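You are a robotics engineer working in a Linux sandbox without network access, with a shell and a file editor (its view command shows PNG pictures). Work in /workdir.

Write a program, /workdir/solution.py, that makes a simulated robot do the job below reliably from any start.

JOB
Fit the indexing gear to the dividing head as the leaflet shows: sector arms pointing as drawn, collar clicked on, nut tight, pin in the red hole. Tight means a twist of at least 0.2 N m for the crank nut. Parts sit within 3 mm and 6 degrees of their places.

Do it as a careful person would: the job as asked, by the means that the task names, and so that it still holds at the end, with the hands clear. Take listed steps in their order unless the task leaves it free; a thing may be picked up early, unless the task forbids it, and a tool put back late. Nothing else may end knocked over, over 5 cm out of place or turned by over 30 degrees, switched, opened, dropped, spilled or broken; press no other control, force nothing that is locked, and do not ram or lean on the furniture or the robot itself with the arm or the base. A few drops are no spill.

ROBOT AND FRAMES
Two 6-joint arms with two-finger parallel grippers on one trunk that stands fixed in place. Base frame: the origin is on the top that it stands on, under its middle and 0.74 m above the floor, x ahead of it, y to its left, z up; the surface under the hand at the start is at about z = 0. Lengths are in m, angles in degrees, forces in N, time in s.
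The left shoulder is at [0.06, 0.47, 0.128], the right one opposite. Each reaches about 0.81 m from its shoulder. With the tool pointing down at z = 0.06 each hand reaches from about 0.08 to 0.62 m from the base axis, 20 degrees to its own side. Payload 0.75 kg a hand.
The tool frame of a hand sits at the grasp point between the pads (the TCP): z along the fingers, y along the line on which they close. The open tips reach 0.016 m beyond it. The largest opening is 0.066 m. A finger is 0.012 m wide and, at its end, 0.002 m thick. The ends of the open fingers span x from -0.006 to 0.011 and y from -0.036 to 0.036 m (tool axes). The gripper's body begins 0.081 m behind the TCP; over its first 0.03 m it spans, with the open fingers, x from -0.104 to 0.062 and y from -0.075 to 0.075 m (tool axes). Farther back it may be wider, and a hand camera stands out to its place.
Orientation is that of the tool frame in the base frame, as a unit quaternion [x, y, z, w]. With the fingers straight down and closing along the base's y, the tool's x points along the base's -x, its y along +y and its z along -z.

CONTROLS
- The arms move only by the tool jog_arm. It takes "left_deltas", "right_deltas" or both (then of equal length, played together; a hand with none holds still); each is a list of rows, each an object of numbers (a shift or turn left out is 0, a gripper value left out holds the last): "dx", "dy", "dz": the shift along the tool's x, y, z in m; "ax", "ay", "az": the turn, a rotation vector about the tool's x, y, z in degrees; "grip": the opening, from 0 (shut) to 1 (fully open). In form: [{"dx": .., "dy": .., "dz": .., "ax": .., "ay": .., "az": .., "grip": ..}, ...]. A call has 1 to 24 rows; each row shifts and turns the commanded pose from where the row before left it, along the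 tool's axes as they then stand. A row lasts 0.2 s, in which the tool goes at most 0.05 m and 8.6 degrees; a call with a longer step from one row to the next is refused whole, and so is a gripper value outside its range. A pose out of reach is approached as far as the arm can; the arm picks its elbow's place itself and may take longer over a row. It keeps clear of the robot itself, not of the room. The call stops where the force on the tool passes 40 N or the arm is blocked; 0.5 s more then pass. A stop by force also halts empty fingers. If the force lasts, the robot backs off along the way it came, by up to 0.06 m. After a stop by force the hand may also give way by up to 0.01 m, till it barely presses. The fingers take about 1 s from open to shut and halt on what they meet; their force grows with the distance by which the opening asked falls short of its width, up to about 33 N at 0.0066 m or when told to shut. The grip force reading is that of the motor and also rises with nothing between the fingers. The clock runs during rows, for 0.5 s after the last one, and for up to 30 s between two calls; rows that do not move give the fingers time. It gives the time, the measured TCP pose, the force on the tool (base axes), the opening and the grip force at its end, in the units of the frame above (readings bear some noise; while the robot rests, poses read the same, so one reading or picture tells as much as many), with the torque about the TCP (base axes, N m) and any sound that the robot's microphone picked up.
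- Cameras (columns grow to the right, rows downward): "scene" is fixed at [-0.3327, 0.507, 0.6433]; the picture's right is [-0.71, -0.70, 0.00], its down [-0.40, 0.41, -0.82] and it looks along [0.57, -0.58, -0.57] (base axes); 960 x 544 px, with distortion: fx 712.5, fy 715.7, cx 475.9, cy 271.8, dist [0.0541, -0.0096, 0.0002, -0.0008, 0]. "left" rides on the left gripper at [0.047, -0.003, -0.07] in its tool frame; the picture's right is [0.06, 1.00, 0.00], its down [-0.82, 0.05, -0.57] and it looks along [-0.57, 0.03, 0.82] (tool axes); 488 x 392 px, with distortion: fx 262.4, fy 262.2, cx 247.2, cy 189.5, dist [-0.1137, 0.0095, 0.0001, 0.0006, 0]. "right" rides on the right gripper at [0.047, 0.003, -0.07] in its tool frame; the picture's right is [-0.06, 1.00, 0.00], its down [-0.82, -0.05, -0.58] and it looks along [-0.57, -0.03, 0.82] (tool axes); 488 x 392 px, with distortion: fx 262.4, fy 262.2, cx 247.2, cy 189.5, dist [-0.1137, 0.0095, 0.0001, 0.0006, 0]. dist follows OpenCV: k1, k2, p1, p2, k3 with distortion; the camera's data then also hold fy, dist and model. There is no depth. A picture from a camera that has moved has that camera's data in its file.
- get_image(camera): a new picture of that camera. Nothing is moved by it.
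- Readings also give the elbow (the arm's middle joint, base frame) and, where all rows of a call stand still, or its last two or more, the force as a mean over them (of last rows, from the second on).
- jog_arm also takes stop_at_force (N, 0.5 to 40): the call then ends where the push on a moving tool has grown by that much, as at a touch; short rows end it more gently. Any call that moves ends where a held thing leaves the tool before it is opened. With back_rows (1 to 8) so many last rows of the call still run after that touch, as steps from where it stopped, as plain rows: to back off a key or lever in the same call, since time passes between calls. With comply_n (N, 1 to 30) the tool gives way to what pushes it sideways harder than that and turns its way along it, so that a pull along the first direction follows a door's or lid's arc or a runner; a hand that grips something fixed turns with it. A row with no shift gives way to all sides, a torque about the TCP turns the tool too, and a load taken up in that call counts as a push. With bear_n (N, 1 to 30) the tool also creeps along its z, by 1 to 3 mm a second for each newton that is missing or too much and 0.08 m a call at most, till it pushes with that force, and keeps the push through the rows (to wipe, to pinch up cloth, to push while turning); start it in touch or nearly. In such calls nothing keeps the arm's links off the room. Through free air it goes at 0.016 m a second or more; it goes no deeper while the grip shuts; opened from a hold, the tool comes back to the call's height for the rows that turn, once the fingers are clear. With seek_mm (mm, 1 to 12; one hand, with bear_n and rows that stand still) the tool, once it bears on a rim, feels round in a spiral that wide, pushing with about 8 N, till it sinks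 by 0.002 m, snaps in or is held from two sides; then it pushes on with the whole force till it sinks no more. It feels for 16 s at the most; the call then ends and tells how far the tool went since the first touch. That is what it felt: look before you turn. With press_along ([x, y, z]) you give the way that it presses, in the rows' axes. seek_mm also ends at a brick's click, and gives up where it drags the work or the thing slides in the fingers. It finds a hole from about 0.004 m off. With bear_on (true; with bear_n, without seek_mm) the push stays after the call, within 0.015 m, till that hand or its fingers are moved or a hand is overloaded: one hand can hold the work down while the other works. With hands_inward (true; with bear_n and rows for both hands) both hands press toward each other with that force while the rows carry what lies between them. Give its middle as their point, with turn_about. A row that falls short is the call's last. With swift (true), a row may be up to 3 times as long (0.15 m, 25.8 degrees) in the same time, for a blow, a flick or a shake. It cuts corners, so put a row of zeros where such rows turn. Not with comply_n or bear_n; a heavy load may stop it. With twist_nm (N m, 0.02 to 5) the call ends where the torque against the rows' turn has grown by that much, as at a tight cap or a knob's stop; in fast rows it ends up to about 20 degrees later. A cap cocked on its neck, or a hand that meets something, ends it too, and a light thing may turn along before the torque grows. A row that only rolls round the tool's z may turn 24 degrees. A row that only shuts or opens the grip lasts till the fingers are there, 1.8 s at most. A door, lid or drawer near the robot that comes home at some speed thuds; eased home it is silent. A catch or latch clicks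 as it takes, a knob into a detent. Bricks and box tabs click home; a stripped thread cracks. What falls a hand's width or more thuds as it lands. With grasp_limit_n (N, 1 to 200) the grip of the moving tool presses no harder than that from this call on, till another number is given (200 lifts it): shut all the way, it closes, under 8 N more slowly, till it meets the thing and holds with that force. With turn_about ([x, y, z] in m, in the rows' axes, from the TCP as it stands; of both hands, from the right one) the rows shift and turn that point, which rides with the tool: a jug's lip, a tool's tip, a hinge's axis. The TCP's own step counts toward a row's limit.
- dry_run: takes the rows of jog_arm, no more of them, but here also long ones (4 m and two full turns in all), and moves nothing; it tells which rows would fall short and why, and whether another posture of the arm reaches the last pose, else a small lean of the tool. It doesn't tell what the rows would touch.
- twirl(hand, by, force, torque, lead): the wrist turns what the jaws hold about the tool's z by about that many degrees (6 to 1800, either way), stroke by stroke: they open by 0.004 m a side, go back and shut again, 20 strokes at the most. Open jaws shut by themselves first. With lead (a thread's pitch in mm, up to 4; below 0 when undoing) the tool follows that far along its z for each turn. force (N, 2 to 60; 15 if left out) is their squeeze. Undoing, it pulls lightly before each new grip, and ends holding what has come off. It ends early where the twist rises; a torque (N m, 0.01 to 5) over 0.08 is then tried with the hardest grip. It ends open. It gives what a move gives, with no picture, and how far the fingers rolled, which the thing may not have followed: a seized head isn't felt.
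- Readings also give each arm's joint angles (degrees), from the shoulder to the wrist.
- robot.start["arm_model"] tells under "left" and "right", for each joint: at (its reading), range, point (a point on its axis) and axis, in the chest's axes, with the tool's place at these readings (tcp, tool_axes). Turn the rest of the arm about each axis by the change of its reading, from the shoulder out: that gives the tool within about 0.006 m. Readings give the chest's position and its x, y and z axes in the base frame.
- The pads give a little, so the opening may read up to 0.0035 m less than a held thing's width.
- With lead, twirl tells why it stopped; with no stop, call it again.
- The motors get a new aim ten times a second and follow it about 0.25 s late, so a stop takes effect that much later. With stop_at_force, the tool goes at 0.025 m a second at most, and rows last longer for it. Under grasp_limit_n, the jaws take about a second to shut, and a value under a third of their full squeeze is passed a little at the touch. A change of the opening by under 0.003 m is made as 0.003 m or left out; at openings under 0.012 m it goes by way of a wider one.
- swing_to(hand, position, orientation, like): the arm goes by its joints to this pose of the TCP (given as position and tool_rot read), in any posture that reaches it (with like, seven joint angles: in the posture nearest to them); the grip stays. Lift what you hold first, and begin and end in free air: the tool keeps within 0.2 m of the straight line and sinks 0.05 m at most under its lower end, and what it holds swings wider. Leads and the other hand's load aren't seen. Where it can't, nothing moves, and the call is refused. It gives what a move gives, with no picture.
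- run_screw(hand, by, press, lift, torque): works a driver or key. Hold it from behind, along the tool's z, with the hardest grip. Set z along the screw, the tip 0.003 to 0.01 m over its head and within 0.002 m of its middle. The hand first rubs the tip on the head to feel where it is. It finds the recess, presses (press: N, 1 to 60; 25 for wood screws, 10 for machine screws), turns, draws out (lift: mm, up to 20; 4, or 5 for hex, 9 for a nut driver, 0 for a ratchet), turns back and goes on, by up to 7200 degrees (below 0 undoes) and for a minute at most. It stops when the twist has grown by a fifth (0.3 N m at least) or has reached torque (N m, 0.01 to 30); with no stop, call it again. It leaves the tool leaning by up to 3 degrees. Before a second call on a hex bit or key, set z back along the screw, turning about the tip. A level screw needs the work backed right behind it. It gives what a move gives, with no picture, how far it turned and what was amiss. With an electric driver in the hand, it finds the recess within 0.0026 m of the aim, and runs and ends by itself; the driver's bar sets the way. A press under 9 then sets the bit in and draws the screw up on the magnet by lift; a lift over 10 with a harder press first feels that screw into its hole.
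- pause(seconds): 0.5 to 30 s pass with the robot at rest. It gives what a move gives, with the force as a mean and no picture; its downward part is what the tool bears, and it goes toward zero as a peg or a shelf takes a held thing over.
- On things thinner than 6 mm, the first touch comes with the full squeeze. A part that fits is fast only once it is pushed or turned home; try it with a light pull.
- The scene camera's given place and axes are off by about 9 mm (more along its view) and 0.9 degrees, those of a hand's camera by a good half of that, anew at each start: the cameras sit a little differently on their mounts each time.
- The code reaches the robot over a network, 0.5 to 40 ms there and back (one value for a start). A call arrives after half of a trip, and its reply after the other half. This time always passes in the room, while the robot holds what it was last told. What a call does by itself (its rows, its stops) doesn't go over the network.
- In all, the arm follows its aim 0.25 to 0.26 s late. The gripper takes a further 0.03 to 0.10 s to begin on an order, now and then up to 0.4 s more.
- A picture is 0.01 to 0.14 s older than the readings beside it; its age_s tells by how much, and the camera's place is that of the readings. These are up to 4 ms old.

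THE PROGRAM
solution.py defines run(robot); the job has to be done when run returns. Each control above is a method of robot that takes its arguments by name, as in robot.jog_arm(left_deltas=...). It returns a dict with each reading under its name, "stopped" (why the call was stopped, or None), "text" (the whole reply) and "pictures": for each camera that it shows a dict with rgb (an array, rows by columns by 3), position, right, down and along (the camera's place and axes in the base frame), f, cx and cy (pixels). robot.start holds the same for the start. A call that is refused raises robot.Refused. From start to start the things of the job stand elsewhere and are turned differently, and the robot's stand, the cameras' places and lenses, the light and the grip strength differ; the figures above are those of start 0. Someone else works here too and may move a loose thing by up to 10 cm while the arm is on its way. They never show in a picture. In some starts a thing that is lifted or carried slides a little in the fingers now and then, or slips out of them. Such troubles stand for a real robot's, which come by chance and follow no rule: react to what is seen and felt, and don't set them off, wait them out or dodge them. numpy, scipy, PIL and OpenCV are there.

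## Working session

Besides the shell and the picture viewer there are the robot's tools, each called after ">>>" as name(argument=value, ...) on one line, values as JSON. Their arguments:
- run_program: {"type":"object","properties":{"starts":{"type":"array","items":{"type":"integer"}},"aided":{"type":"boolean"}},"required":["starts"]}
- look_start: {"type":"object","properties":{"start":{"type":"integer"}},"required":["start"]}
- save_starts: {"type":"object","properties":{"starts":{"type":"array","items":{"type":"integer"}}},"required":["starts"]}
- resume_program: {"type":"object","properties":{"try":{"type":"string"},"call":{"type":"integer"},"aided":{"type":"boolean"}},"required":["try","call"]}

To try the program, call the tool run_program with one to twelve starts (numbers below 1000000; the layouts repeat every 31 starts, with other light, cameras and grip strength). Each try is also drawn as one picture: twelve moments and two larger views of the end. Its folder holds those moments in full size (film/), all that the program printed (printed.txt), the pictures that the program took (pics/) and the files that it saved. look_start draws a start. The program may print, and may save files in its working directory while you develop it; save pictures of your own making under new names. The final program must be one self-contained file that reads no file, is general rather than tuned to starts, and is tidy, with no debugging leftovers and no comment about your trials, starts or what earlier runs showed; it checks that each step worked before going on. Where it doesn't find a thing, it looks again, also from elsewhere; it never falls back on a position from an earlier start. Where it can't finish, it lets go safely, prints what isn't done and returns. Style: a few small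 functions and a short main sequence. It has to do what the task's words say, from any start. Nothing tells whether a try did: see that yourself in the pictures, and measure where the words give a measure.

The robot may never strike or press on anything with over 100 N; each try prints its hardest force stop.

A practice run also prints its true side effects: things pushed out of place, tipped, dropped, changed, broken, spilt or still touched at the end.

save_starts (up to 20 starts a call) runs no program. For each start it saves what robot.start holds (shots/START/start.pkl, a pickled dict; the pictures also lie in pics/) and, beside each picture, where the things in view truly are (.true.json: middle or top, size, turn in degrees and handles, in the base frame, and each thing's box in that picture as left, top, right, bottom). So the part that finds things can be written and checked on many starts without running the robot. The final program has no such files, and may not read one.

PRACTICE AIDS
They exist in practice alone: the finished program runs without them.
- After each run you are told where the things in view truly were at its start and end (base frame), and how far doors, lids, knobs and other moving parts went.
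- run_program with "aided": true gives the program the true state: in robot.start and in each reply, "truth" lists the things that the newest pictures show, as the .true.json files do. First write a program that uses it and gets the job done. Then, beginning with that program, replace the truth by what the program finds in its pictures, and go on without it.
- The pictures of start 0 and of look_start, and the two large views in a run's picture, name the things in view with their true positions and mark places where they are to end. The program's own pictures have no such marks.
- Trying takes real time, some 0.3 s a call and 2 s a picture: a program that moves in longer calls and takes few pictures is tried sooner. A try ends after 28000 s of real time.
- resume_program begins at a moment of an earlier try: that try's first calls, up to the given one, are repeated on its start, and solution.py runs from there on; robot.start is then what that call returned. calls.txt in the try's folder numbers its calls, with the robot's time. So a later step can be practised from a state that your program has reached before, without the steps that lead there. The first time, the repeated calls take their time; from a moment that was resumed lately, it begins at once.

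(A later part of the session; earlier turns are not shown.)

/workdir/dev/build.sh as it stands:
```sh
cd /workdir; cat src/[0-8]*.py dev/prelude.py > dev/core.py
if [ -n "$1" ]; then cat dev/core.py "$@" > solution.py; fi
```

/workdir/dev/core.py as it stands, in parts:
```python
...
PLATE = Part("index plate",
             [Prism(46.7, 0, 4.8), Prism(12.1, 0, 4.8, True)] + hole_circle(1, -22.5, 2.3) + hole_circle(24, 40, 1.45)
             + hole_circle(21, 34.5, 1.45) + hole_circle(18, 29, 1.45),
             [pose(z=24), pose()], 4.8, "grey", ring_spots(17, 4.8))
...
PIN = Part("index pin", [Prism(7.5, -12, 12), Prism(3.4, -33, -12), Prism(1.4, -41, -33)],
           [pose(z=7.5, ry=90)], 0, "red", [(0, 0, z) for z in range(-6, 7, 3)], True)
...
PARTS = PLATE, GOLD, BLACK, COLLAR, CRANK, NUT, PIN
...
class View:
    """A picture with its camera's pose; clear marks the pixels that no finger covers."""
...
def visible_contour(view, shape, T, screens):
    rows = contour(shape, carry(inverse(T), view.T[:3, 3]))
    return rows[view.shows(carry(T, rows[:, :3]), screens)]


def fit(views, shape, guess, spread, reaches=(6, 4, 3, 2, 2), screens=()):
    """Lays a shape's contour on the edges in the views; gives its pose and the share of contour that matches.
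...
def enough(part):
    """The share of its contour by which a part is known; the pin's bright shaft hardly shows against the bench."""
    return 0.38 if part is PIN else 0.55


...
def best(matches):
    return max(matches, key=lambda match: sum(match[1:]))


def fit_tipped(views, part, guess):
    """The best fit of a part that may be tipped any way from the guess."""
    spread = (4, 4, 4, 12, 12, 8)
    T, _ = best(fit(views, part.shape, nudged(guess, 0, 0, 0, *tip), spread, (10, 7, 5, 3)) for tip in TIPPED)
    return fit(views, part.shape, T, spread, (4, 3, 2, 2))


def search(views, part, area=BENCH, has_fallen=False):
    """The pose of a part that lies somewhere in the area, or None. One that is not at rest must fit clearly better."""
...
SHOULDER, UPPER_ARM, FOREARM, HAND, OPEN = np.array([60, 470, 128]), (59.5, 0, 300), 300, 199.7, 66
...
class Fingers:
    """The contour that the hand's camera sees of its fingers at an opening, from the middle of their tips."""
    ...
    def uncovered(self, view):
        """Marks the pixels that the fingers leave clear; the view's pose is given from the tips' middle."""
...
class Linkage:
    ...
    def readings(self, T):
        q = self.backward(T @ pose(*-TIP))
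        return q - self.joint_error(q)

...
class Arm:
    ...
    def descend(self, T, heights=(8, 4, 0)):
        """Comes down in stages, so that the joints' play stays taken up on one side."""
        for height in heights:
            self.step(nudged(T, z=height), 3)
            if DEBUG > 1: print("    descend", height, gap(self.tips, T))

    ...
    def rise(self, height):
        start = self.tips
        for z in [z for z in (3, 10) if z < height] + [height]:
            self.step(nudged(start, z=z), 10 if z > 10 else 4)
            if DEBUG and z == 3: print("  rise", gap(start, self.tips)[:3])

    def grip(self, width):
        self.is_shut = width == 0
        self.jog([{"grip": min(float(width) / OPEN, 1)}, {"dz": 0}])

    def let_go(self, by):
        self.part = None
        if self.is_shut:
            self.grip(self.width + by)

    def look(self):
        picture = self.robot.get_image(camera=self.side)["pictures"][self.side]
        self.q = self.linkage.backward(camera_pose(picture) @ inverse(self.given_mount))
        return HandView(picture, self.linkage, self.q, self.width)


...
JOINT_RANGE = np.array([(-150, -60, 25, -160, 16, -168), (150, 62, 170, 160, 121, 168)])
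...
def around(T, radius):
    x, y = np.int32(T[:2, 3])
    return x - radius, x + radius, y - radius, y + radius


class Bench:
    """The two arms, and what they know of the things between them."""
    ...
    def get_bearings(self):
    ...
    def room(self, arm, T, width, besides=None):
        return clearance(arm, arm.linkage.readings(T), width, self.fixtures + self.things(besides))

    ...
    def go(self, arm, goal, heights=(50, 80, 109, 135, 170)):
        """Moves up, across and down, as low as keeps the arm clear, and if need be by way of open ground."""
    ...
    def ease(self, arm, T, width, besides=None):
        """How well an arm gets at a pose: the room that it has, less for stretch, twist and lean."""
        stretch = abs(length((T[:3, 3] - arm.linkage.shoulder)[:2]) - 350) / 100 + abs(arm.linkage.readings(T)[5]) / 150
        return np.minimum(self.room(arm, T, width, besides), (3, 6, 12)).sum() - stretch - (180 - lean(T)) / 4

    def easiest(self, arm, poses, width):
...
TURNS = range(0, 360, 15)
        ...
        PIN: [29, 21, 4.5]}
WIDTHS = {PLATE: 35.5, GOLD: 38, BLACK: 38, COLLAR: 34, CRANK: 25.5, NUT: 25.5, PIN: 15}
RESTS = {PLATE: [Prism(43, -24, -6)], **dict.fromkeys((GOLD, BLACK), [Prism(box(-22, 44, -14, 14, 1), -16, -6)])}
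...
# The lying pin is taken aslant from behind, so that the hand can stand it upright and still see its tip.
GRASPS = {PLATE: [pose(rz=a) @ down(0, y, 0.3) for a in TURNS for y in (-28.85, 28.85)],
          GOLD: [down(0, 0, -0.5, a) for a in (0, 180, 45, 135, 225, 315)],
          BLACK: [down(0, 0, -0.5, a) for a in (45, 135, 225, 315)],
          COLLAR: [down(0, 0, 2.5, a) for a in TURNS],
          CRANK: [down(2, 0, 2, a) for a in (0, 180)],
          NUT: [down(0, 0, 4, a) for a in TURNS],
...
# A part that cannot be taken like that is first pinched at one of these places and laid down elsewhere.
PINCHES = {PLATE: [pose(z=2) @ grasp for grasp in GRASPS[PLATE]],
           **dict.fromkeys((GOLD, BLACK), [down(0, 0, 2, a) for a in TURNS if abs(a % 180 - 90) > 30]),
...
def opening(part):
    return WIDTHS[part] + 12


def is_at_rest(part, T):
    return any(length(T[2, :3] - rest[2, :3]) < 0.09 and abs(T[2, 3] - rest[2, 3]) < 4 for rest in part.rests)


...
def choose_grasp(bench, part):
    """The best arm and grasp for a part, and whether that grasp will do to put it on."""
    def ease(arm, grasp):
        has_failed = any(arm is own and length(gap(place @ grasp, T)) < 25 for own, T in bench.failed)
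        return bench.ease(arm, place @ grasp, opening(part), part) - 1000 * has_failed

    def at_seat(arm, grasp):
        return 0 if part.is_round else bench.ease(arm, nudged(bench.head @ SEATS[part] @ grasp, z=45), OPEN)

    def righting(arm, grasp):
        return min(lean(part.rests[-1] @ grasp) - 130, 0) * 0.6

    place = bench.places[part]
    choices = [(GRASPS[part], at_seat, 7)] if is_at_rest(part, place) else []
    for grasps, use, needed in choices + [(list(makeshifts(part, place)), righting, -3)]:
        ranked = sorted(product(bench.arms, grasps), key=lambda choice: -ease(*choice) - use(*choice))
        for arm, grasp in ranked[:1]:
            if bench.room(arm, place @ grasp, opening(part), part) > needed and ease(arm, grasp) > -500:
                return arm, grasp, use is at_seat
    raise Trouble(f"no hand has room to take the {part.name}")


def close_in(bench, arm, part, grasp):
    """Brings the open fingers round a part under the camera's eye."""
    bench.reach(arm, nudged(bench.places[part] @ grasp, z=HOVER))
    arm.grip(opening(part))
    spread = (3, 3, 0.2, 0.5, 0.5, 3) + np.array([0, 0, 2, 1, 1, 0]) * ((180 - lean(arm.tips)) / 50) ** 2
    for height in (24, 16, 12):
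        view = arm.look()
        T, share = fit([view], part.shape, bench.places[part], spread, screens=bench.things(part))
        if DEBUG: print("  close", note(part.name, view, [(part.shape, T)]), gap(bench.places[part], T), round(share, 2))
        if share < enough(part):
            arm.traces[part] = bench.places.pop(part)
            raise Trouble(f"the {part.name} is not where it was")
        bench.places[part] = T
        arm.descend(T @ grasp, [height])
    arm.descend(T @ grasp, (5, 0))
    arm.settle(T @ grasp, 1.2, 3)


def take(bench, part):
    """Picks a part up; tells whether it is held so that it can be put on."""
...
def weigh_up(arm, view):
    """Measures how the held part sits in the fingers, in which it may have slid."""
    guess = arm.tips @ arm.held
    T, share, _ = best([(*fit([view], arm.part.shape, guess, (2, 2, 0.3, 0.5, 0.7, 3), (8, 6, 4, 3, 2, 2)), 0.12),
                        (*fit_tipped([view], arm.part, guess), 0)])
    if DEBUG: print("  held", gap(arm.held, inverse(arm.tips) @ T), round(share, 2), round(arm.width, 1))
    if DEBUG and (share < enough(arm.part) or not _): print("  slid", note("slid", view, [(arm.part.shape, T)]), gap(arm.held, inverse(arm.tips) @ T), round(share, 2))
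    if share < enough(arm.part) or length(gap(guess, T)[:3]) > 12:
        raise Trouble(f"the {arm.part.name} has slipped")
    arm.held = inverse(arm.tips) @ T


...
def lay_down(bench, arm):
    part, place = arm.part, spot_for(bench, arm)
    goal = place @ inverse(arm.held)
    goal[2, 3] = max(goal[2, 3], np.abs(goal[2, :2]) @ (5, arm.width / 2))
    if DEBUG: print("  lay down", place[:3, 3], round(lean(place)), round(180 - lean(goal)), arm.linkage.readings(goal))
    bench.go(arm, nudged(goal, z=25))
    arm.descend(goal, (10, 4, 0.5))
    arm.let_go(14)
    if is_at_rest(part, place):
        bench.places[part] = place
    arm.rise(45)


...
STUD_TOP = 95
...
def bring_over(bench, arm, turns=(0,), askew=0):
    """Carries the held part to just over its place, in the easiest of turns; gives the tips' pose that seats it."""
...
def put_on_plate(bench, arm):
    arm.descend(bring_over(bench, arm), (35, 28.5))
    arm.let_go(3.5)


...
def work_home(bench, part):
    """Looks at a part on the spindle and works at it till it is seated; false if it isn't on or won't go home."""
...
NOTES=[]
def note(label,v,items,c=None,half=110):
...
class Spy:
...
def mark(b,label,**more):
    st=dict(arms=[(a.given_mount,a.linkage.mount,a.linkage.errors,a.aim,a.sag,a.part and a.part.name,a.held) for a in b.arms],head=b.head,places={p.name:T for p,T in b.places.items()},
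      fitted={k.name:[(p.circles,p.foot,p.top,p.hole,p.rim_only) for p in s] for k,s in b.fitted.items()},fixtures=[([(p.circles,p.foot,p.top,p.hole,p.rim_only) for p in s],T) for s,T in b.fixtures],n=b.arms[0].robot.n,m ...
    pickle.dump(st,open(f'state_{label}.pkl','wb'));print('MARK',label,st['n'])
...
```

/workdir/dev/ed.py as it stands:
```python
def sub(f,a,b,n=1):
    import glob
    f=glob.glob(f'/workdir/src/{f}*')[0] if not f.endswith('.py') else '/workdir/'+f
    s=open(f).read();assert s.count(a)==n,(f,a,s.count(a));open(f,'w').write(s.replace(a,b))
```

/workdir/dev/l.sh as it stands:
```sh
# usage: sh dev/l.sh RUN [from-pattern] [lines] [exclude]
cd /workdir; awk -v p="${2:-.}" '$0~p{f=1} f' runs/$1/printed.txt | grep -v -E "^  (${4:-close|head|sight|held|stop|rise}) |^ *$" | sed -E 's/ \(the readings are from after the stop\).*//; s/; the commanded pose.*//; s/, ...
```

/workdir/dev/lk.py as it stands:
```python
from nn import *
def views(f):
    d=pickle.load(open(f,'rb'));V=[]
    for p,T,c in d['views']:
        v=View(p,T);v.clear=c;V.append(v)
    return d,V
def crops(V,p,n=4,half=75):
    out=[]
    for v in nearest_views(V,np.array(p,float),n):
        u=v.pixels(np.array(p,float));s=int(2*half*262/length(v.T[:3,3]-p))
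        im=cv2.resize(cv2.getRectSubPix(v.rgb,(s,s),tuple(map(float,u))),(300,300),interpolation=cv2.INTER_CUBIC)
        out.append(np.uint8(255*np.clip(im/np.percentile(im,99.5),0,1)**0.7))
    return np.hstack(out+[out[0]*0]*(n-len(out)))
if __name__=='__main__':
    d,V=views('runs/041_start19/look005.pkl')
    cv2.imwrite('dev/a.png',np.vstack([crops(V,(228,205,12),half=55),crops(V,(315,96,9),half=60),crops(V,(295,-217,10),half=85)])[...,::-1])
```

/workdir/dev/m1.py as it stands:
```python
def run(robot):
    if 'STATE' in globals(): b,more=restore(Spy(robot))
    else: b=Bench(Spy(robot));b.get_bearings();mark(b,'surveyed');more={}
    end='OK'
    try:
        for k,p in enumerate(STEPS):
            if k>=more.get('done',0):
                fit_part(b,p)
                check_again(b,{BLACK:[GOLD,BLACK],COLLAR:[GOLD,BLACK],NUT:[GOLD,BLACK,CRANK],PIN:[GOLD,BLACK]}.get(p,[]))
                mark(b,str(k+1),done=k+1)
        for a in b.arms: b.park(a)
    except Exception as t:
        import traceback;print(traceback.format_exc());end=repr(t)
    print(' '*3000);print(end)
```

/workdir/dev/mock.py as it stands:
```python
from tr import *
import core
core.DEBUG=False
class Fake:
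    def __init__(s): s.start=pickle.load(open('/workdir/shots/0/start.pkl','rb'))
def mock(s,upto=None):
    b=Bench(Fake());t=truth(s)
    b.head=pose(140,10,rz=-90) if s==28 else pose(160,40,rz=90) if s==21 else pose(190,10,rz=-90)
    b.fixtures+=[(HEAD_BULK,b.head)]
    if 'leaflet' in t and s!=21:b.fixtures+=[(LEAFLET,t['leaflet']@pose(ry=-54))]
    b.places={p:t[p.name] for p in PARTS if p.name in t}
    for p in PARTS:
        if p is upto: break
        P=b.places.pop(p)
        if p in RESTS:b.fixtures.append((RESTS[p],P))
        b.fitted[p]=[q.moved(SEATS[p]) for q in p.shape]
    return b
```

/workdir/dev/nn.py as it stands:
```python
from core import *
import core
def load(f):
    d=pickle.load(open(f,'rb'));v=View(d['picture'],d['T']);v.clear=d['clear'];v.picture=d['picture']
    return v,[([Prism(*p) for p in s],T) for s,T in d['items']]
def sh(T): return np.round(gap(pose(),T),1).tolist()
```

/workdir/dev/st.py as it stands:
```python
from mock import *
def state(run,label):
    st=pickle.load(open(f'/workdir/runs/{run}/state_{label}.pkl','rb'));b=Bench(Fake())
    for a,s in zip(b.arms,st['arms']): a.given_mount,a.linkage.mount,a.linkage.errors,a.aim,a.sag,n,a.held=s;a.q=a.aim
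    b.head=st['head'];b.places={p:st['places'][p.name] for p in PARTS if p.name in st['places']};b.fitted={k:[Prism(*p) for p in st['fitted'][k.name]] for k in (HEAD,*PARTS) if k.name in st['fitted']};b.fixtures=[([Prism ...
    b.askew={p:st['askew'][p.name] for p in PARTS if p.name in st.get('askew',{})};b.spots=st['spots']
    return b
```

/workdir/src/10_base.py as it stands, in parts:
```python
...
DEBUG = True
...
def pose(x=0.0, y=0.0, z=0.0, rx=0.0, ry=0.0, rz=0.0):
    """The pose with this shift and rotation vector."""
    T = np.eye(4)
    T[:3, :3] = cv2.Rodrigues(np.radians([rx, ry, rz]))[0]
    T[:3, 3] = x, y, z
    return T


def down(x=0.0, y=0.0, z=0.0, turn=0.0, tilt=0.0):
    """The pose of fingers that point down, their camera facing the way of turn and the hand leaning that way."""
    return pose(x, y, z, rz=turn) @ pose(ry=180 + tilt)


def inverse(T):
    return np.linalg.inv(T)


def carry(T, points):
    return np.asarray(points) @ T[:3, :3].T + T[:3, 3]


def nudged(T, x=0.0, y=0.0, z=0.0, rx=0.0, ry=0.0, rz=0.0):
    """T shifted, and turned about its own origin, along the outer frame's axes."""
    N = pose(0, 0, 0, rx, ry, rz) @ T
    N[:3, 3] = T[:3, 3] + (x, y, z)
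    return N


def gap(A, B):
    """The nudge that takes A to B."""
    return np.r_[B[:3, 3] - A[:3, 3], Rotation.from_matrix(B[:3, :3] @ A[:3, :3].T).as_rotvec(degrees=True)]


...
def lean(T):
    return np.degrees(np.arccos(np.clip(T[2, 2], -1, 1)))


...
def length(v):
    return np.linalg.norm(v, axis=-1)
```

View /workdir/dev/a.png

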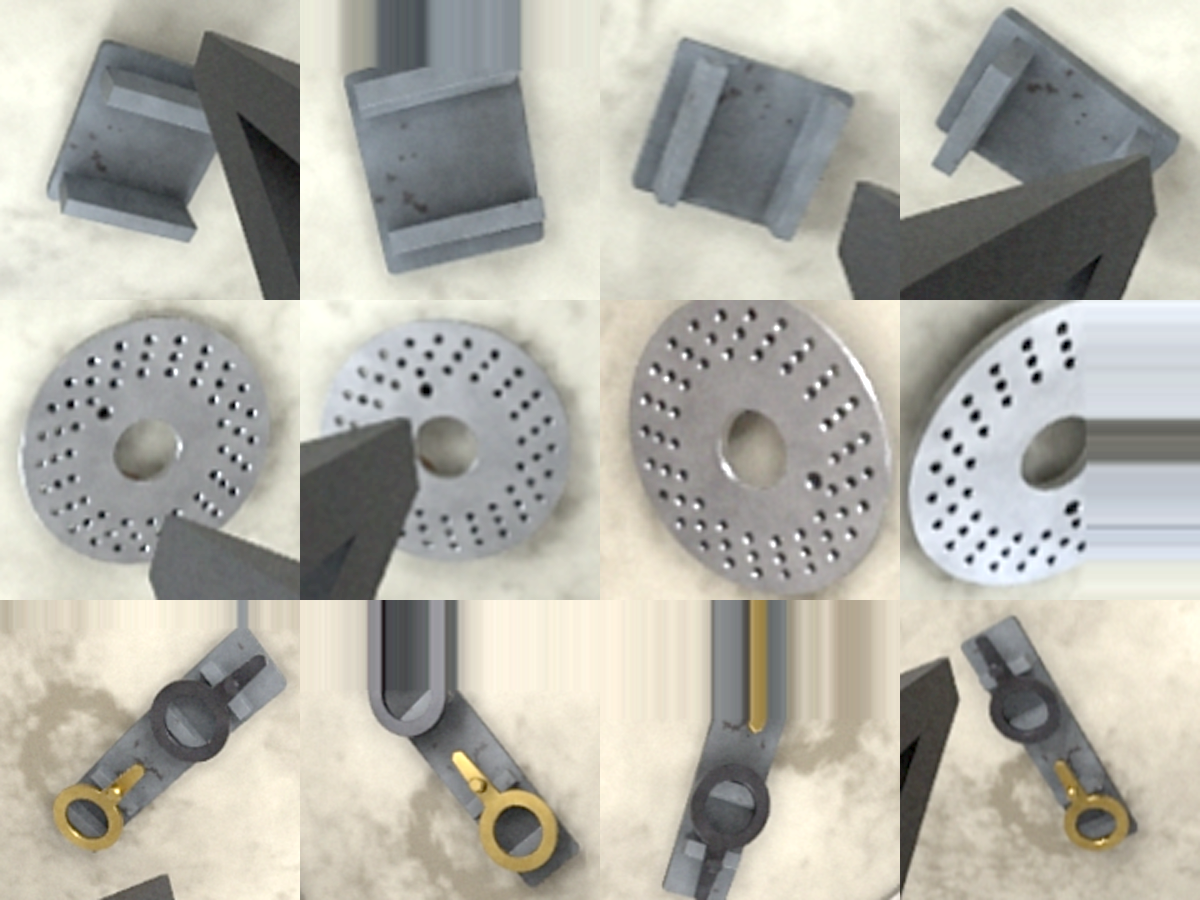

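```bash
cd /workdir; cat > /tmp/t.py <<'E'
from nn import *
from st import state
import glob,copy,time
def new(v,part,held):
    def fitted(guess,spread,reaches):
        T,share=fit([v],part.shape,guess,spread,reaches)
        return T,share,len(visible_contour(v,part.shape,T,()))
    still=fitted(held,(2,2,0.3,0.5,0.7,3),(8,6,4,3,2,2))
    sp=(3,1,2,1,6,2 if part is PIN else 8)
    c=[fitted(fit([v],part.shape,nudged(held,ry=a),sp,(10,7,5,3))[0],sp,(4,3,2,2)) for a in (0,-8,8,-16,16)]
    return still,c
ims=[]
for run in ['041_start%d'%k for k in (1,2,3,14,17)]:
    b=state(run,'surveyed')
    for f in sorted(glob.glob(f'runs/{run}/n*.pkl')):
        d=pickle.load(open(f,'rb'))
        if d['label'] not in('sight','slid') or d['items'][-1][0][0][1]!=-12: continue
        v,it=load(f)
        held0=inverse(GRASPS[PIN][0])
        a=max(b.arms,key=lambda a:(Fingers(14.3).uncovered(View(v.picture,a.linkage.mount))==v.clear).mean())
        v.T=pose(*a.linkage.errors[9:])@a.linkage.mount
        still,c=new(v,PIN,held0)
        r=lambda m:(np.round(gap(held0,m[0])[[0,2,4]],1).tolist(),round(float(m[1]),2),m[2])
        print(run[-2:],f[-7:-4],r(still),'|',*[r(m) for m in c])
        T=max(c,key=lambda m:(m[1]-0.4)*m[2])[0]
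        core.NOTES.clear();import os;os.chdir('/tmp');note(run[-2:]+' '+f[-7:-4],v,[(PIN.shape,T)],c=carry(T,(0,0,-8)),half=65);ims.append(cv2.resize(cv2.imread('n000.jpg'),(300,300),interpolation=cv2.INTER_AREA)[:,60:240]);os.chdir('/workdir')
ims+=[ims[0]*0]*(-len(ims)%7)
cv2.imwrite('dev/a.png',np.vstack([np.hstack(ims[k:k+7]) for k in range(0,len(ims),7)]))
E
./py /tmp/t.py | sed 's/, /,/g'
```

```text
t1 100 ([-0.4,-0.0,-0.1],0.75,52) | ([-0.5,0.1,-0.2],0.75,52) ([-0.5,0.1,-0.3],0.79,52) ([2.4,-4.6,11.0],0.66,34) ([-4.8,9.6,-25.7],0.54,74) ([4.3,-9.4,12.6],0.79,29)
t2 092 ([-0.9,0.1,0.7],0.63,53) | ([-1.8,2.8,0.4],0.67,55) ([-1.8,2.8,0.2],0.73,55) ([0.7,-0.8,12.5],0.69,34) ([-4.4,9.0,-12.9],0.54,67) ([2.1,-4.8,14.4],0.73,32)
t2 093 ([-0.9,0.1,0.7],0.63,53) | ([-1.8,2.8,0.4],0.67,55) ([-1.8,2.8,0.2],0.73,55) ([0.7,-0.8,12.5],0.69,34) ([-4.4,9.0,-12.9],0.54,67) ([2.1,-4.8,14.4],0.73,32)
t3 074 ([0.7,0.1,0.2],0.77,58) | ([0.2,1.8,-1.2],0.81,59) ([-1.5,6.4,-12.4],0.66,72) ([0.2,1.8,-1.2],0.81,59) ([-2.0,8.2,-20.5],0.61,77) ([4.8,-9.6,16.1],0.79,28)
t3 078 ([0.2,0.1,0.7],0.64,58) | ([-0.6,2.6,-0.5],0.74,60) ([-2.1,6.7,-9.1],0.57,68) ([-0.6,2.6,-0.5],0.72,60) ([-2.0,8.4,-32.3],0.52,84) ([4.1,-8.7,16.2],0.84,29)
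t3 079 ([-2.0,-0.0,-0.0],0.41,55) | ([-2.5,2.2,2.0],0.53,51) ([-3.7,3.4,-12.1],0.41,68) ([-2.2,2.0,5.0],0.52,49) ([-3.0,0.9,-10.0],0.44,66) ([-0.9,2.0,16.6],0.68,29)
t3 080 ([-2.0,-0.0,-0.0],0.41,55) | ([-2.5,2.2,2.0],0.53,51) ([-3.7,3.4,-12.1],0.41,68) ([-2.2,2.0,5.0],0.52,49) ([-3.0,0.9,-10.0],0.44,66) ([-0.9,2.0,16.6],0.68,29)
t3 105 ([0.7,0.1,0.4],0.63,56) | ([0.2,1.5,0.8],0.81,56) ([-0.2,2.4,-1.2],0.69,52) ([0.6,0.6,1.2],0.76,56) ([-2.3,9.0,-25.9],0.44,79) ([5.1,-9.3,15.4],0.79,27)
t3 106 ([1.4,0.0,0.0],0.5,50) | ([0.9,3.1,4.3],0.77,54) ([1.3,-1.4,-9.4],0.3,64) ([0.9,3.2,4.3],0.77,53) ([0.9,-0.9,-15.6],0.23,71) ([4.7,-5.6,16.2],0.76,30)
t3 107 ([1.4,0.0,0.0],0.5,50) | ([0.9,3.1,4.3],0.77,54) ([1.3,-1.4,-9.4],0.3,64) ([0.9,3.2,4.3],0.77,53) ([0.9,-0.9,-15.6],0.23,71) ([4.7,-5.6,16.2],0.76,30)
14 088 ([-0.7,-0.2,-0.8],0.71,49) | ([-0.7,-0.2,-2.4],0.78,51) ([-0.7,-0.4,-2.3],0.78,51) ([4.1,-9.1,11.6],0.86,26) ([-3.8,6.0,-15.8],0.55,69) ([-0.2,-1.5,-0.9],0.75,49)
14 089 ([-0.7,-0.2,-0.8],0.71,49) | ([-0.7,-0.2,-2.4],0.78,51) ([-0.7,-0.4,-2.3],0.78,51) ([4.1,-9.1,11.6],0.86,26) ([-3.8,6.0,-15.8],0.55,69) ([-0.2,-1.5,-0.9],0.75,49)
17 092 ([-0.0,0.1,0.2],0.77,53) | ([-0.4,0.8,-0.3],0.75,53) ([0.4,-0.7,2.6],0.78,50) ([0.9,-1.8,3.8],0.69,46) ([-3.6,7.8,-13.6],0.68,65) ([3.7,-7.0,13.1],0.67,32)
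```

View /workdir/dev/a.png

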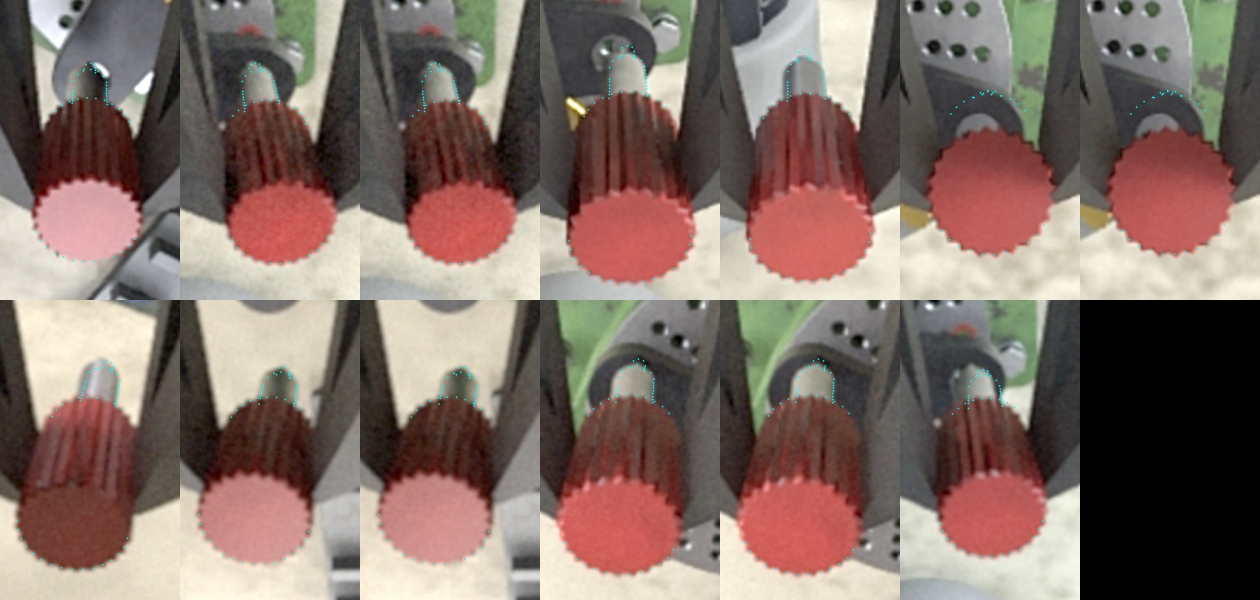

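```bash
cd /workdir && cat > /tmp/t2.py <<'E'
exec(open('/tmp/t.py').read().split('ims=[]')[0])
import re,os
ims=[]
for run in ['041_start%d'%k for k in (1,2,12,17)]:
    b=state(run,'surveyed')
    for l in open(f'runs/{run}/printed.txt'):
        m=re.match(r'  slid (\d+) \[(.*)\]',l)
        if not m: continue
        f=f'runs/{run}/n%03d.pkl'%int(m[1]);g=np.array(m[2].split(),float);v,it=load(f)
        part=[p for p in PARTS if p.shape[0].top==it[0][0][0].top and len(p.shape)==len(it[0][0])][0]
        if part is PIN: continue
        a=max(b.arms,key=lambda a:(Fingers(WIDTHS[part]).uncovered(View(v.picture,a.linkage.mount))==v.clear).mean())
        C=pose(*a.linkage.errors[9:])@a.linkage.mount;T=C@inverse(v.T)@it[0][1];v.T=C
        held0=nudged(T,*-g)
        still,c=new(v,part,held0)
        r=lambda m:(np.round(gap(held0,m[0]),1).tolist(),round(float(m[1]),2),m[2])
        bb=max(c,key=lambda m:(m[1]-0.4)*m[2]);print(run[-2:],f[-7:-4],part.name,r(still),'|',r(bb))
        core.NOTES.clear();os.chdir('/tmp');note(run[-2:]+' '+f[-7:-4],v,[(part.shape,bb[0])],half=90);im=cv2.imread('n000.jpg')
        core.NOTES.clear();note('before',v,[(part.shape,held0)],c=bb[0][:3,3],half=90);ims.append(cv2.resize(np.vstack([cv2.imread('n000.jpg'),im]),(200,400),interpolation=cv2.INTER_AREA));os.chdir('/workdir')
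cv2.imwrite('dev/a.png',np.hstack(ims))
E
./py /tmp/t2.py | sed 's/, /,/g'; grep -h "^  held" runs/0{36,38}_*/printed.txt | tr -d '[]' | awk '{d=sqrt($2^2+$3^2+$4^2); if (d>1.3||$8<0.55) print}' | sed 's/ \+/ /g' | head -30;  grep -h "^  held" runs/0{36,38}_*/printed.txt | wc -l
```

```text
t1 052 crank nut ([-0.2,0.3,0.3,-0.0,-0.1,0.3],0.67,52) | ([-1.7,0.0,2.3,0.8,-2.2,-3.8],0.98,53)
t2 073 crank nut ([-0.7,1.1,0.1,-0.0,0.2,0.1],0.77,52) | ([-0.5,1.1,0.3,0.3,3.1,5.4],0.96,53)
12 018 gold sector arm ([0.5,0.6,0.5,0.0,1.7,-0.8],0.79,134) | ([0.6,0.6,0.5,-0.1,3.6,-1.9],0.91,138)
12 052 crank nut ([-0.9,0.1,0.3,0.0,0.1,0.3],0.76,53) | ([-0.8,0.0,1.1,0.2,4.5,3.2],0.91,54)
12 053 crank nut ([0.9,0.0,0.3,-0.0,0.2,0.4],0.74,54) | ([-1.3,0.1,2.4,-0.5,-7.9,-3.0],1.0,55)
17 036 spring collar ([0.6,-0.1,0.5,-0.0,0.3,0.6],0.75,97) | ([-0.1,-0.0,2.0,-0.0,-0.8,11.3],0.92,96)
17 060 crank nut ([-1.0,0.5,0.2,0.0,0.2,0.2],0.5,53) | ([-1.0,0.4,1.6,0.2,4.9,-0.9],0.91,53)
 held -1.4 0.5 -0.5 -0.1 -0.6 -0.3 0.95 32.4
 held -1.2 -0.5 -0.2 -0.2 0.1 -1.7 0.8 35.7
 held 0.9 0.1 1.5 1.2 1.1 0.9 0.55 35.7
 held -0.7 -2.1 0.3 0.4 -0.2 0.8 0.62 14.3
 held 0.3 2.1 -0.1 -0. 0.1 0. 0.7 14.3
 held 2.8 0.5 0. -0.3 -0. -0.8 0.79 36.9
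 held -0.2 1.3 0.3 0. 0.1 0.2 0.67 24.8
 held 0.8 0.3 0.2 0.1 0.4 -1. 0.11 36.0
 held 0.1 1.3 -0.4 0.1 0.2 -1.6 0.89 24.6
 held 0.1 -1.3 -0.4 0.6 -0.9 0.9 0.71 14.4
 held 0.1 1.4 0.1 0.2 -0. 0.7 0.8 36.6
 held -0.1 -1.8 0.1 -1.6 0.1 -3.1 0.52 14.3
 held -0. -0.4 0. 0. 0. 0.3 0.53 14.3
 held 2.9 1.8 0.1 0. 0.1 -3. 0.81 36.8
 held -2. 1.3 -0.2 -0. -0.5 -2.2 0.79 36.8
 held -0.5 1.3 0.4 0.5 0.2 0.8 0.66 14.3
212
```

View /workdir/dev/a.png

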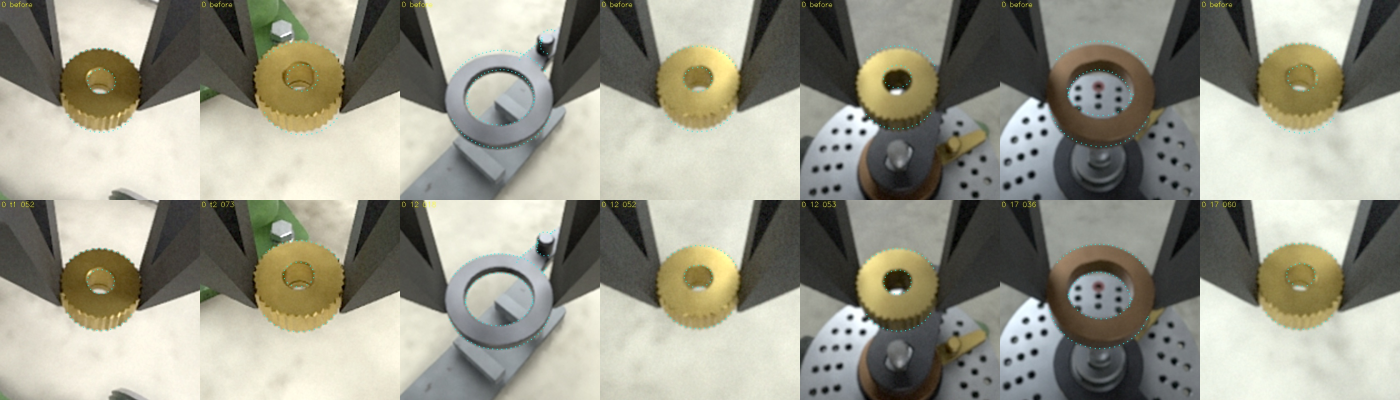

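```bash
cd /workdir && cat > /tmp/e.py <<'E'
from ed import sub
sub('70','''    guess = arm.tips @ arm.held
    T, share, _ = best([(*fit([view], arm.part.shape, guess, (2, 2, 0.3, 0.5, 0.7, 3), (8, 6, 4, 3, 2, 2)), 0.12),
                        (*fit_tipped([view], arm.part, guess), 0)])
''','''    T, share = fit([view], arm.part.shape, arm.tips @ arm.held, (2, 2, 0.3, 0.5, 0.7, 3), (8, 6, 4, 3, 2, 2))
    if share < enough(arm.part) + 0.1:
        slid = fit([view], arm.part.shape, T, (2, 2, 2, 5, 5, 3), (10, 7, 5, 3, 2, 2))
        if DEBUG: print("  slid", note("slid", view, [(arm.part.shape, slid[0])]), gap(T, slid[0]), round(share, 2), round(slid[1], 2))
        T, share, _ = best([(T, share, 0.15), (*slid, 0)])
''')
sub('70','''    if DEBUG and (share < enough(arm.part) or not _): print("  slid", note("slid", view, [(arm.part.shape, T)]), gap(arm.held, inverse(arm.tips) @ T), round(share, 2))
    if share < enough(arm.part) or length(gap(guess, T)[:3]) > 12:''','''    if share < enough(arm.part):''')
sub('70','''    if is_at_rest(part, place):
        bench.places[part] = place
    arm.rise(45)
''','''    arm.rise(50)
    arm.grip(OPEN)
    if is_at_rest(part, place) and (T := search([arm.look()], part, around(place, 70))) is not None:
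        bench.places[part] = T
''')
sub('70','''        has_failed = any(arm is own and length(gap(place @ grasp, T)) < 25 for own, T in bench.failed)
        return bench.ease(arm, place @ grasp, opening(part), part) - 1000 * has_failed
''','''        return bench.ease(arm, place @ grasp, opening(part), part)
''')
sub('70','''            arm.traces[part] = bench.places.pop(part)
            raise''','''            arm.traces[part] = bench.places.pop(part)
            bench.failed.pop()
            raise''')
sub('60','''        """How well an arm gets at a pose: the room that it has, less for stretch, twist and lean."""
        stretch = abs(length((T[:3, 3] - arm.linkage.shoulder)[:2]) - 350) / 100 + abs(arm.linkage.readings(T)[5]) / 150
        return np.minimum(self.room(arm, T, width, besides), (3, 6, 12)).sum() - stretch - (180 - lean(T)) / 4
''','''        """How well an arm gets at a pose: the room that it has, less for strain and if it has failed there."""
        q, reach = arm.linkage.readings(T), length((T[:3, 3] - arm.linkage.shoulder)[:2])
        strain = abs(reach - 350) / 100 + abs(q[5]) / 150 + (180 - lean(T)) / 4
        strain += max(12 - np.abs(q - JOINT_RANGE).min(), 0) / 4
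        strain += 1000 * any(arm is own and length(gap(T, tried)) < 25 for own, tried in self.failed)
        return np.minimum(self.room(arm, T, width, besides), (3, 6, 12)).sum() - strain
''')
# deeper plate grasp
sub('70','''down(0, y, 0.3) for a in TURNS for y in (-28.85, 28.85)]''','''down(0, y, -3.7) for a in TURNS for y in (-28.6, 28.6)]''')
sub('70','''[pose(z=2) @ grasp for grasp in GRASPS[PLATE]]''','''[pose(z=6) @ grasp for grasp in GRASPS[PLATE]]''')
sub('70','''    choices = [(GRASPS[part], at_seat, 7)] if is_at_rest(part, place) else []
''','''    proper = [pose(z=max(-0.3 - (place @ grasp)[2, 3], 0)) @ grasp for grasp in GRASPS[part]]
    choices = [(proper, at_seat, 7)] if is_at_rest(part, place) else []
''')
sub('75','''    arm.descend(bring_over(bench, arm), (35, 28.5))
''','''    """Lets the plate go once the stud is through it, as the finger in the bore can go no deeper."""
    goal = bring_over(bench, arm)
    arm.descend(goal, STUD_TOP - goal[2, 3] - np.array([4, 9]))
''')
sub('70','''PLATE: 35.5,''','''PLATE: 36,''')
E
./py /tmp/e.py && cat > /tmp/m.py <<'E'
def run(robot):
    b=Bench(Spy(robot));b.get_bearings();mark(b,'surveyed');out=[]
    try:
      for k in range(4):
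        place=b.places[PLATE]
        take(b,PLATE);a=b.busy;start=a.tips
        bring_over(b,a);a.rise(15)
        b.go(a,nudged(place@inverse(a.held),z=40));a.descend(place@inverse(a.held),(15,6,2,0.5));a.let_go(10);a.rise(40);b.places[PLATE]=place;b.fixtures.pop();out.append('ok')
      take(b,PLATE);put_on_plate(b,b.busy);out.append(work_home(b,PLATE))
    except Trouble as t: out.append(str(t))
    print(' '*3000);print(out)
E
sh dev/build.sh /tmp/m.py
```

```text
(no output)
```

>>> run_program(starts=[2,3,17,19], aided=true)

```text
start 2: the program ran to its end; ended at 126 s after 73 calls; force stops 0; side effects: none; picture: runs/042_start2/film.png
truly, at the start (base frame, m): index plate middle [0.232, 0.265, 0.027], turned -37.0 degrees; gold sector arm middle [0.234, -0.213, 0.022], turned -100.0 degrees; black sector arm middle [0.221, -0.291, 0.022], turned -100.0 degrees; index crank middle [0.312, -0.211, 0.004], turned 44.0 degrees; index pin middle [0.175, -0.124, 0.008], turned -12.0 degrees; spring collar middle [0.262, 0.158, 0.004], turned 105.0 degrees; crank nut middle [0.176, 0.118, 0.007], turned 48.0 degrees; leaflet middle [0.477, -0.011, 0.133], turned -96.0 degrees; arm rest middle [0.228, -0.248, 0.008], turned -100.0 degrees; disc rest middle [0.232, 0.265, 0.012], turned -72.0 degrees; pin block middle [0.11, -0.3, 0.015], turned -90.0 degrees
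truly, at the end (base frame, m): index plate middle [0.231, 0.266, 0.027], turned -38.0 degrees; gold sector arm middle [0.234, -0.213, 0.022], turned -100.0 degrees; black sector arm middle [0.221, -0.291, 0.022], turned -100.0 degrees; index crank middle [0.312, -0.211, 0.004], turned 44.0 degrees; index pin middle [0.175, -0.124, 0.008], turned -12.0 degrees; spring collar middle [0.262, 0.158, 0.004], turned 105.0 degrees; crank nut middle [0.176, 0.118, 0.007], turned 48.0 degrees; disc rest middle [0.232, 0.265, 0.012], turned -72.0 degrees; arm rest middle [0.228, -0.248, 0.008], turned -100.0 degrees; pin block middle [0.11, -0.3, 0.015], turned -90.0 degrees; leaflet middle [0.477, -0.011, 0.133], turned -96.0 degrees
                                                                                                                                                                                                                                                                                                                                                                                                                                                                                                                                                                                                                                                                                                                                                                                                                                                                                                                                                                                                                                                                                                                                                                                                                                                                                                                                                                                                                                                                                                                                                                                                                                                                                                                             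                                                                                                                                                                                                                                                                                                                                                                                                                                                                                                                                                                                                                                                                                                                                                                                                                       
['the index plate slipped out of the fingers']

start 3: the program ran to its end; ended at 371 s after 233 calls; force stops 0; side effects: none; picture: runs/042_start3/film.png
truly, at the start (base frame, m): index plate middle [0.236, 0.185, 0.027], turned -71.0 degrees; gold sector arm middle [0.268, -0.123, 0.022], turned -57.0 degrees; black sector arm middle [0.311, -0.191, 0.022], turned -57.0 degrees; index crank middle [0.292, -0.002, 0.004], turned -163.0 degrees; index pin middle [0.274, -0.35, 0.008], turned -40.0 degrees; spring collar middle [0.228, 0.351, 0.004], turned -49.0 degrees; crank nut middle [0.159, 0.298, 0.007], turned -55.0 degrees; leaflet middle [0.469, -0.098, 0.133], turned -93.0 degrees; arm rest middle [0.287, -0.154, 0.008], turned -57.0 degrees; disc rest middle [0.236, 0.185, 0.012], turned -106.0 degrees; pin block middle [0.11, -0.3, 0.015], turned -90.0 degrees
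truly, at the end (base frame, m): index plate middle [0.19, 0.01, 0.059], turned -91.0 degrees; gold sector arm middle [0.268, -0.123, 0.022], turned -57.0 degrees; black sector arm middle [0.311, -0.191, 0.022], turned -57.0 degrees; index crank middle [0.292, -0.002, 0.004], turned -163.0 degrees; index pin middle [0.274, -0.35, 0.008], turned -40.0 degrees; spring collar middle [0.228, 0.351, 0.004], turned -49.0 degrees; crank nut middle [0.159, 0.298, 0.007], turned -55.0 degrees; disc rest middle [0.236, 0.185, 0.012], turned -107.0 degrees; arm rest middle [0.287, -0.154, 0.008], turned -57.0 degrees; pin block middle [0.11, -0.3, 0.015], turned -90.0 degrees; leaflet middle [0.469, -0.098, 0.133], turned -93.0 degrees
                                                                                                                                                                                                                                                                                                                                                                                                                                                                                                                                                                                                                                                                                                                                                                                                                                                                                                                                                                                                                                                                                                                                                                                                                                                                                                                                                                                                                                                                                                                                                                                                                                                                                                                               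                                                                                                                                                                                                                                                                                                                                                                                                                                                                                                                                                                                                                                                                                                                                                                                                                                     
['ok', 'ok', 'ok', 'ok', True]

start 17: the program ran to its end; ended at 125 s after 72 calls; force stops 0; side effects: none; picture: runs/042_start17/film.png
truly, at the start (base frame, m): index plate middle [0.207, 0.205, 0.027], turned -34.0 degrees; gold sector arm middle [0.238, -0.224, 0.022], turned -103.0 degrees; black sector arm middle [0.22, -0.302, 0.022], turned -103.0 degrees; index pin middle [0.073, -0.178, 0.017], turned 85.0 degrees; spring collar middle [0.285, 0.088, 0.004], turned -94.0 degrees; crank nut middle [0.027, 0.241, 0.007], turned -146.0 degrees; leaflet middle [0.503, -0.005, 0.133], turned -83.0 degrees; disc rest middle [0.207, 0.205, 0.012], turned -69.0 degrees; arm rest middle [0.229, -0.259, 0.008], turned -103.0 degrees; pin block middle [0.11, -0.3, 0.015], turned -90.0 degrees
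truly, at the end (base frame, m): index plate middle [0.208, 0.208, 0.027], turned -41.0 degrees; gold sector arm middle [0.238, -0.224, 0.022], turned -103.0 degrees; black sector arm middle [0.22, -0.302, 0.022], turned -103.0 degrees; index pin middle [0.073, -0.178, 0.017], turned 85.0 degrees; spring collar middle [0.285, 0.088, 0.004], turned -94.0 degrees; crank nut middle [0.027, 0.241, 0.007], turned -146.0 degrees; disc rest middle [0.208, 0.205, 0.012], turned -67.0 degrees; arm rest middle [0.229, -0.259, 0.008], turned -103.0 degrees; pin block middle [0.11, -0.3, 0.015], turned -90.0 degrees; leaflet middle [0.503, -0.005, 0.133], turned -83.0 degrees
                                                                                                                                                                                                                                                                                                                                                                                                                                                                                                                                                                                                                                                                                                                                                                                                                                                                                                                                                                                                                                                                                                                                                                                                                                                                                                                                                                                                                                                                                                                                                                                                                                                                                                                                                                                             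                                                                                                                                                                                                                                                                                                                                                                                                                                                                                                                                                                                                                                                                                                                                                       
['the index plate slipped out of the fingers']

start 19: the program ran to its end; ended at 278 s after 173 calls; force stops 0; side effects: none; picture: runs/042_start19/film.png
truly, at the start (base frame, m): index plate middle [0.228, 0.205, 0.027], turned -38.0 degrees; gold sector arm middle [0.274, -0.187, 0.022], turned -56.0 degrees; black sector arm middle [0.319, -0.253, 0.022], turned -56.0 degrees; index crank middle [0.056, 0.148, 0.004], turned 114.0 degrees; index pin middle [0.04, -0.15, 0.008], turned -43.0 degrees; spring collar middle [0.338, 0.083, 0.004], turned 115.0 degrees; crank nut middle [0.058, 0.273, 0.007], turned 131.0 degrees; leaflet middle [0.503, -0.062, 0.133], turned -89.0 degrees; disc rest middle [0.228, 0.205, 0.012], turned -73.0 degrees; arm rest middle [0.295, -0.217, 0.008], turned -56.0 degrees; pin block middle [0.11, -0.3, 0.015], turned -90.0 degrees
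truly, at the end (base frame, m): index plate middle [0.231, 0.207, 0.027], turned -39.0 degrees; gold sector arm middle [0.274, -0.187, 0.022], turned -56.0 degrees; black sector arm middle [0.319, -0.253, 0.022], turned -56.0 degrees; index crank middle [0.056, 0.148, 0.004], turned 114.0 degrees; index pin middle [0.04, -0.15, 0.008], turned -43.0 degrees; spring collar middle [0.338, 0.083, 0.004], turned 115.0 degrees; crank nut middle [0.058, 0.273, 0.007], turned 131.0 degrees; disc rest middle [0.228, 0.205, 0.012], turned -73.0 degrees; arm rest middle [0.295, -0.217, 0.008], turned -56.0 degrees; pin block middle [0.11, -0.3, 0.015], turned -90.0 degrees; leaflet middle [0.503, -0.062, 0.133], turned -89.0 degrees
                                                                                                                                                                                                                                                                                                                                                                                                                                                                                                                                                                                                                                                                                                                                                                                                                                                                                                                                                                                                                                                                                                                                                                                                                                                                                                                                                                                                                                                                                                                                                                                                                                                                                                                                 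                                                                                                                                                                                                                                                                                                                                                                                                                                                                                                                                                                                                                                                                                                                                                                                                 
['ok', 'ok', 'ok', 'the index plate slipped out of the fingers']
```

```bash
cd /workdir && for s in 2 17 19 3; do echo == $s; W=200 sh dev/l.sh 042_start$s "MARK s" 60 "close|head|stop|sight" | tail -22; done; sed -n 68,75p runs/042_start2/calls.txt | cut -c1-250
```

```text
== 2
MARK surveyed 56
take index plate left True [-55.5 -1.4 131.9 1.8 50.8 -15.5] 0 47.6
 rise [-1.4 1.5 0.6]
 [73 jog_arm] stopped in row 6 (left hand): the held thing left the tool
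['the index plate slipped out of the fingers']
== 17
MARK surveyed 55
take index plate left True [-66.8 5.5 123.1 2.9 51. -33. ] 0 53.8
 rise [-0.7 0.6 1.2]
 [72 jog_arm] stopped in row 6 (left hand): the held thing left the tool
['the index plate slipped out of the fingers']
== 19
 rise [-1.8 2.5 -0.2]
 held [-0.2 0.4 -0.3 0.1 -0.3 0.3] 0.7 36.3
 held [ 0. -0. -0.3 0.3 0.2 -0.2] 0.67 36.3
 rise [-0.1 -0.3 3.1]
 rise [-0.5 0.9 0.7]
take index plate left True [-62.9 6.7 121.2 2.8 52.6 -24.3] 0 55.0
 rise [-0.5 0.9 0. ]
 held [ 0. 0.1 -0.2 0. -0.2 0.4] 0.71 35.9
 held [-0. 0.1 -0.2 0.4 0.1 0. ] 0.7 35.9
 rise [-0.2 0.6 2. ]
 rise [-0.5 1.1 0.6]
take index plate left True [-62.9 6.7 121.2 2.8 52.6 -24.3] 0 55.0
 rise [-1.1 1.8 0.3]
 held [-0.4 -0.9 -0.3 0.1 -0.1 0.4] 0.67 36.3
 slid 11 [-0. 0. 0. 0. 0. 0.] 0.65 0.64
 held [ 0.1 -0.1 -0.4 0.3 0.2 -0.1] 0.65 36.3
 rise [ 0.2 -1.4 3.6]
 rise [-1.4 1. -0.1]
take index plate left True [-62.9 6.7 121.2 2.8 52.6 -24.3] 0 55.0
 rise [-0.5 2.4 0.2]
 [173 jog_arm] stopped in row 4 (left hand): the held thing left the tool
['ok','ok','ok','the index plate slipped out of the fingers']
== 3
 held [ 0.1 -0. -0.2 -0.4 0.2 -0. ] 0.77 35.7
 rise [0.8 1. 1.5]
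 rise [-0.5 2.6 1. ]
take index plate left True [-61.4 7.7 119.6 -3.5 53. -6.7] 0 50.8
 rise [-0.2 -0.1 0.2]
 held [ 0. 0.3 -0.3 0. 0.4 -0.1] 0.73 35.3
 held [-0. 0.1 -0. 0.1 -0.1 0.1] 0.8 35.3
 rise [-0.3 -0. 3.9]
 rise [-1. 1.3 0.9]
take index plate left True [-61.4 7.7 119.6 -3.5 53. -6.7] 0 50.8
 rise [-0.6 0.5 0.7]
 held [-0.8 -0.1 -0.3 0. 0.4 1. ] 0.72 35.7
 held [ 0. 0.2 0. 0.2 -0.1 0.2] 0.79 35.7
 rise [1. 0.1 0.9]
 rise [-1.1 0.7 2.3]
take index plate left True [-61.4 7.7 119.6 -3.5 53. -6.7] 0 50.8
 rise [-1.1 0.4 0.1]
 held [-0.9 -0.4 -0.5 0.1 0.3 1. ] 0.73 35.7
 held [ 0.4 0.1 1.6 0.6 1.3 -1. ] 0.78 35.3
 rise [ 0.8 -0.8 2.7]
 inspect index plate [20,21] [0.9,0.1,-0.6,0.9,-0.1,-0.8] 0.89 
['ok','ok','ok','ok',True]
68 118.5 s jog_arm
69 119.8 s jog_arm
70 121.0 s jog_arm
71 122.5 s jog_arm
72 124.0 s jog_arm
73 126.2 s jog_arm
```

```bash
cd /workdir && sh dev/build.sh dev/m1.py && cat dev/plan.py | head -40; timeout 560 ./py dev/plan.py 0 7 12 14 21 28 2>&1 | grep -v -E "^(take|  )" | tail -12
```

```text
from mock import *
import sys,time
def tele(a,T,pace=0): a.q=a.aim=a.linkage.readings(T)
Arm.step=tele
for s in map(int,sys.argv[1:]):
    out=[];t0=time.time()
    for p in PARTS:
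        b=mock(s,p)
        if p not in b.places: out.append(p.name+' ?');continue
        try:
            a,g,proper=choose_grasp(b,p);T=b.places[p]@g
            if not proper: out.append(f'{p.name} makeshift {b.room(a,T,opening(p),p):.0f} lean {180-lean(T):.0f}')
            for k,st in enumerate((down(*PARKING*np.array([1,a.sign,1])),b.easiest(a,[b.head@down(0,0,116,x) for x in TURNS],66))):
                stage=f'to{k}';tele(a,st);a.width=66;a.part=None
                core.approach(b,a,p,g) if hasattr(core,'approach') else b.go(a,nudged(T,z=HOVER))
            stage='from';tele(a,nudged(T,z=25));a.part=p;a.held=inverse(g);a.width=WIDTHS[p];b.places.pop(p)
            if proper:
                seat=max((SEATS[p]@pose(rz=x) for x in (TURNS if p.is_round else [0])),key=lambda S:b.ease(a,nudged(b.head@S@g,z=45),a.width+8))
                b.go(a,nudged(b.head@seat@g@pose(-12,1.6*a.held[1,3]),z=RIMS[p][0]+14))
        except Trouble as e: out.append(f'{p.name} {stage}: {e}')
    print(s,round(time.time()-t0),out,flush=True)
0 3 ['index pin makeshift 5 lean 9']
7 2 ['index crank makeshift 14 lean 9', 'index pin makeshift 42 lean 0']
12 7 []
14 3 ['index pin makeshift 13 lean 0']
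21 2 []
28 3 ['index pin makeshift 13 lean 9']
```

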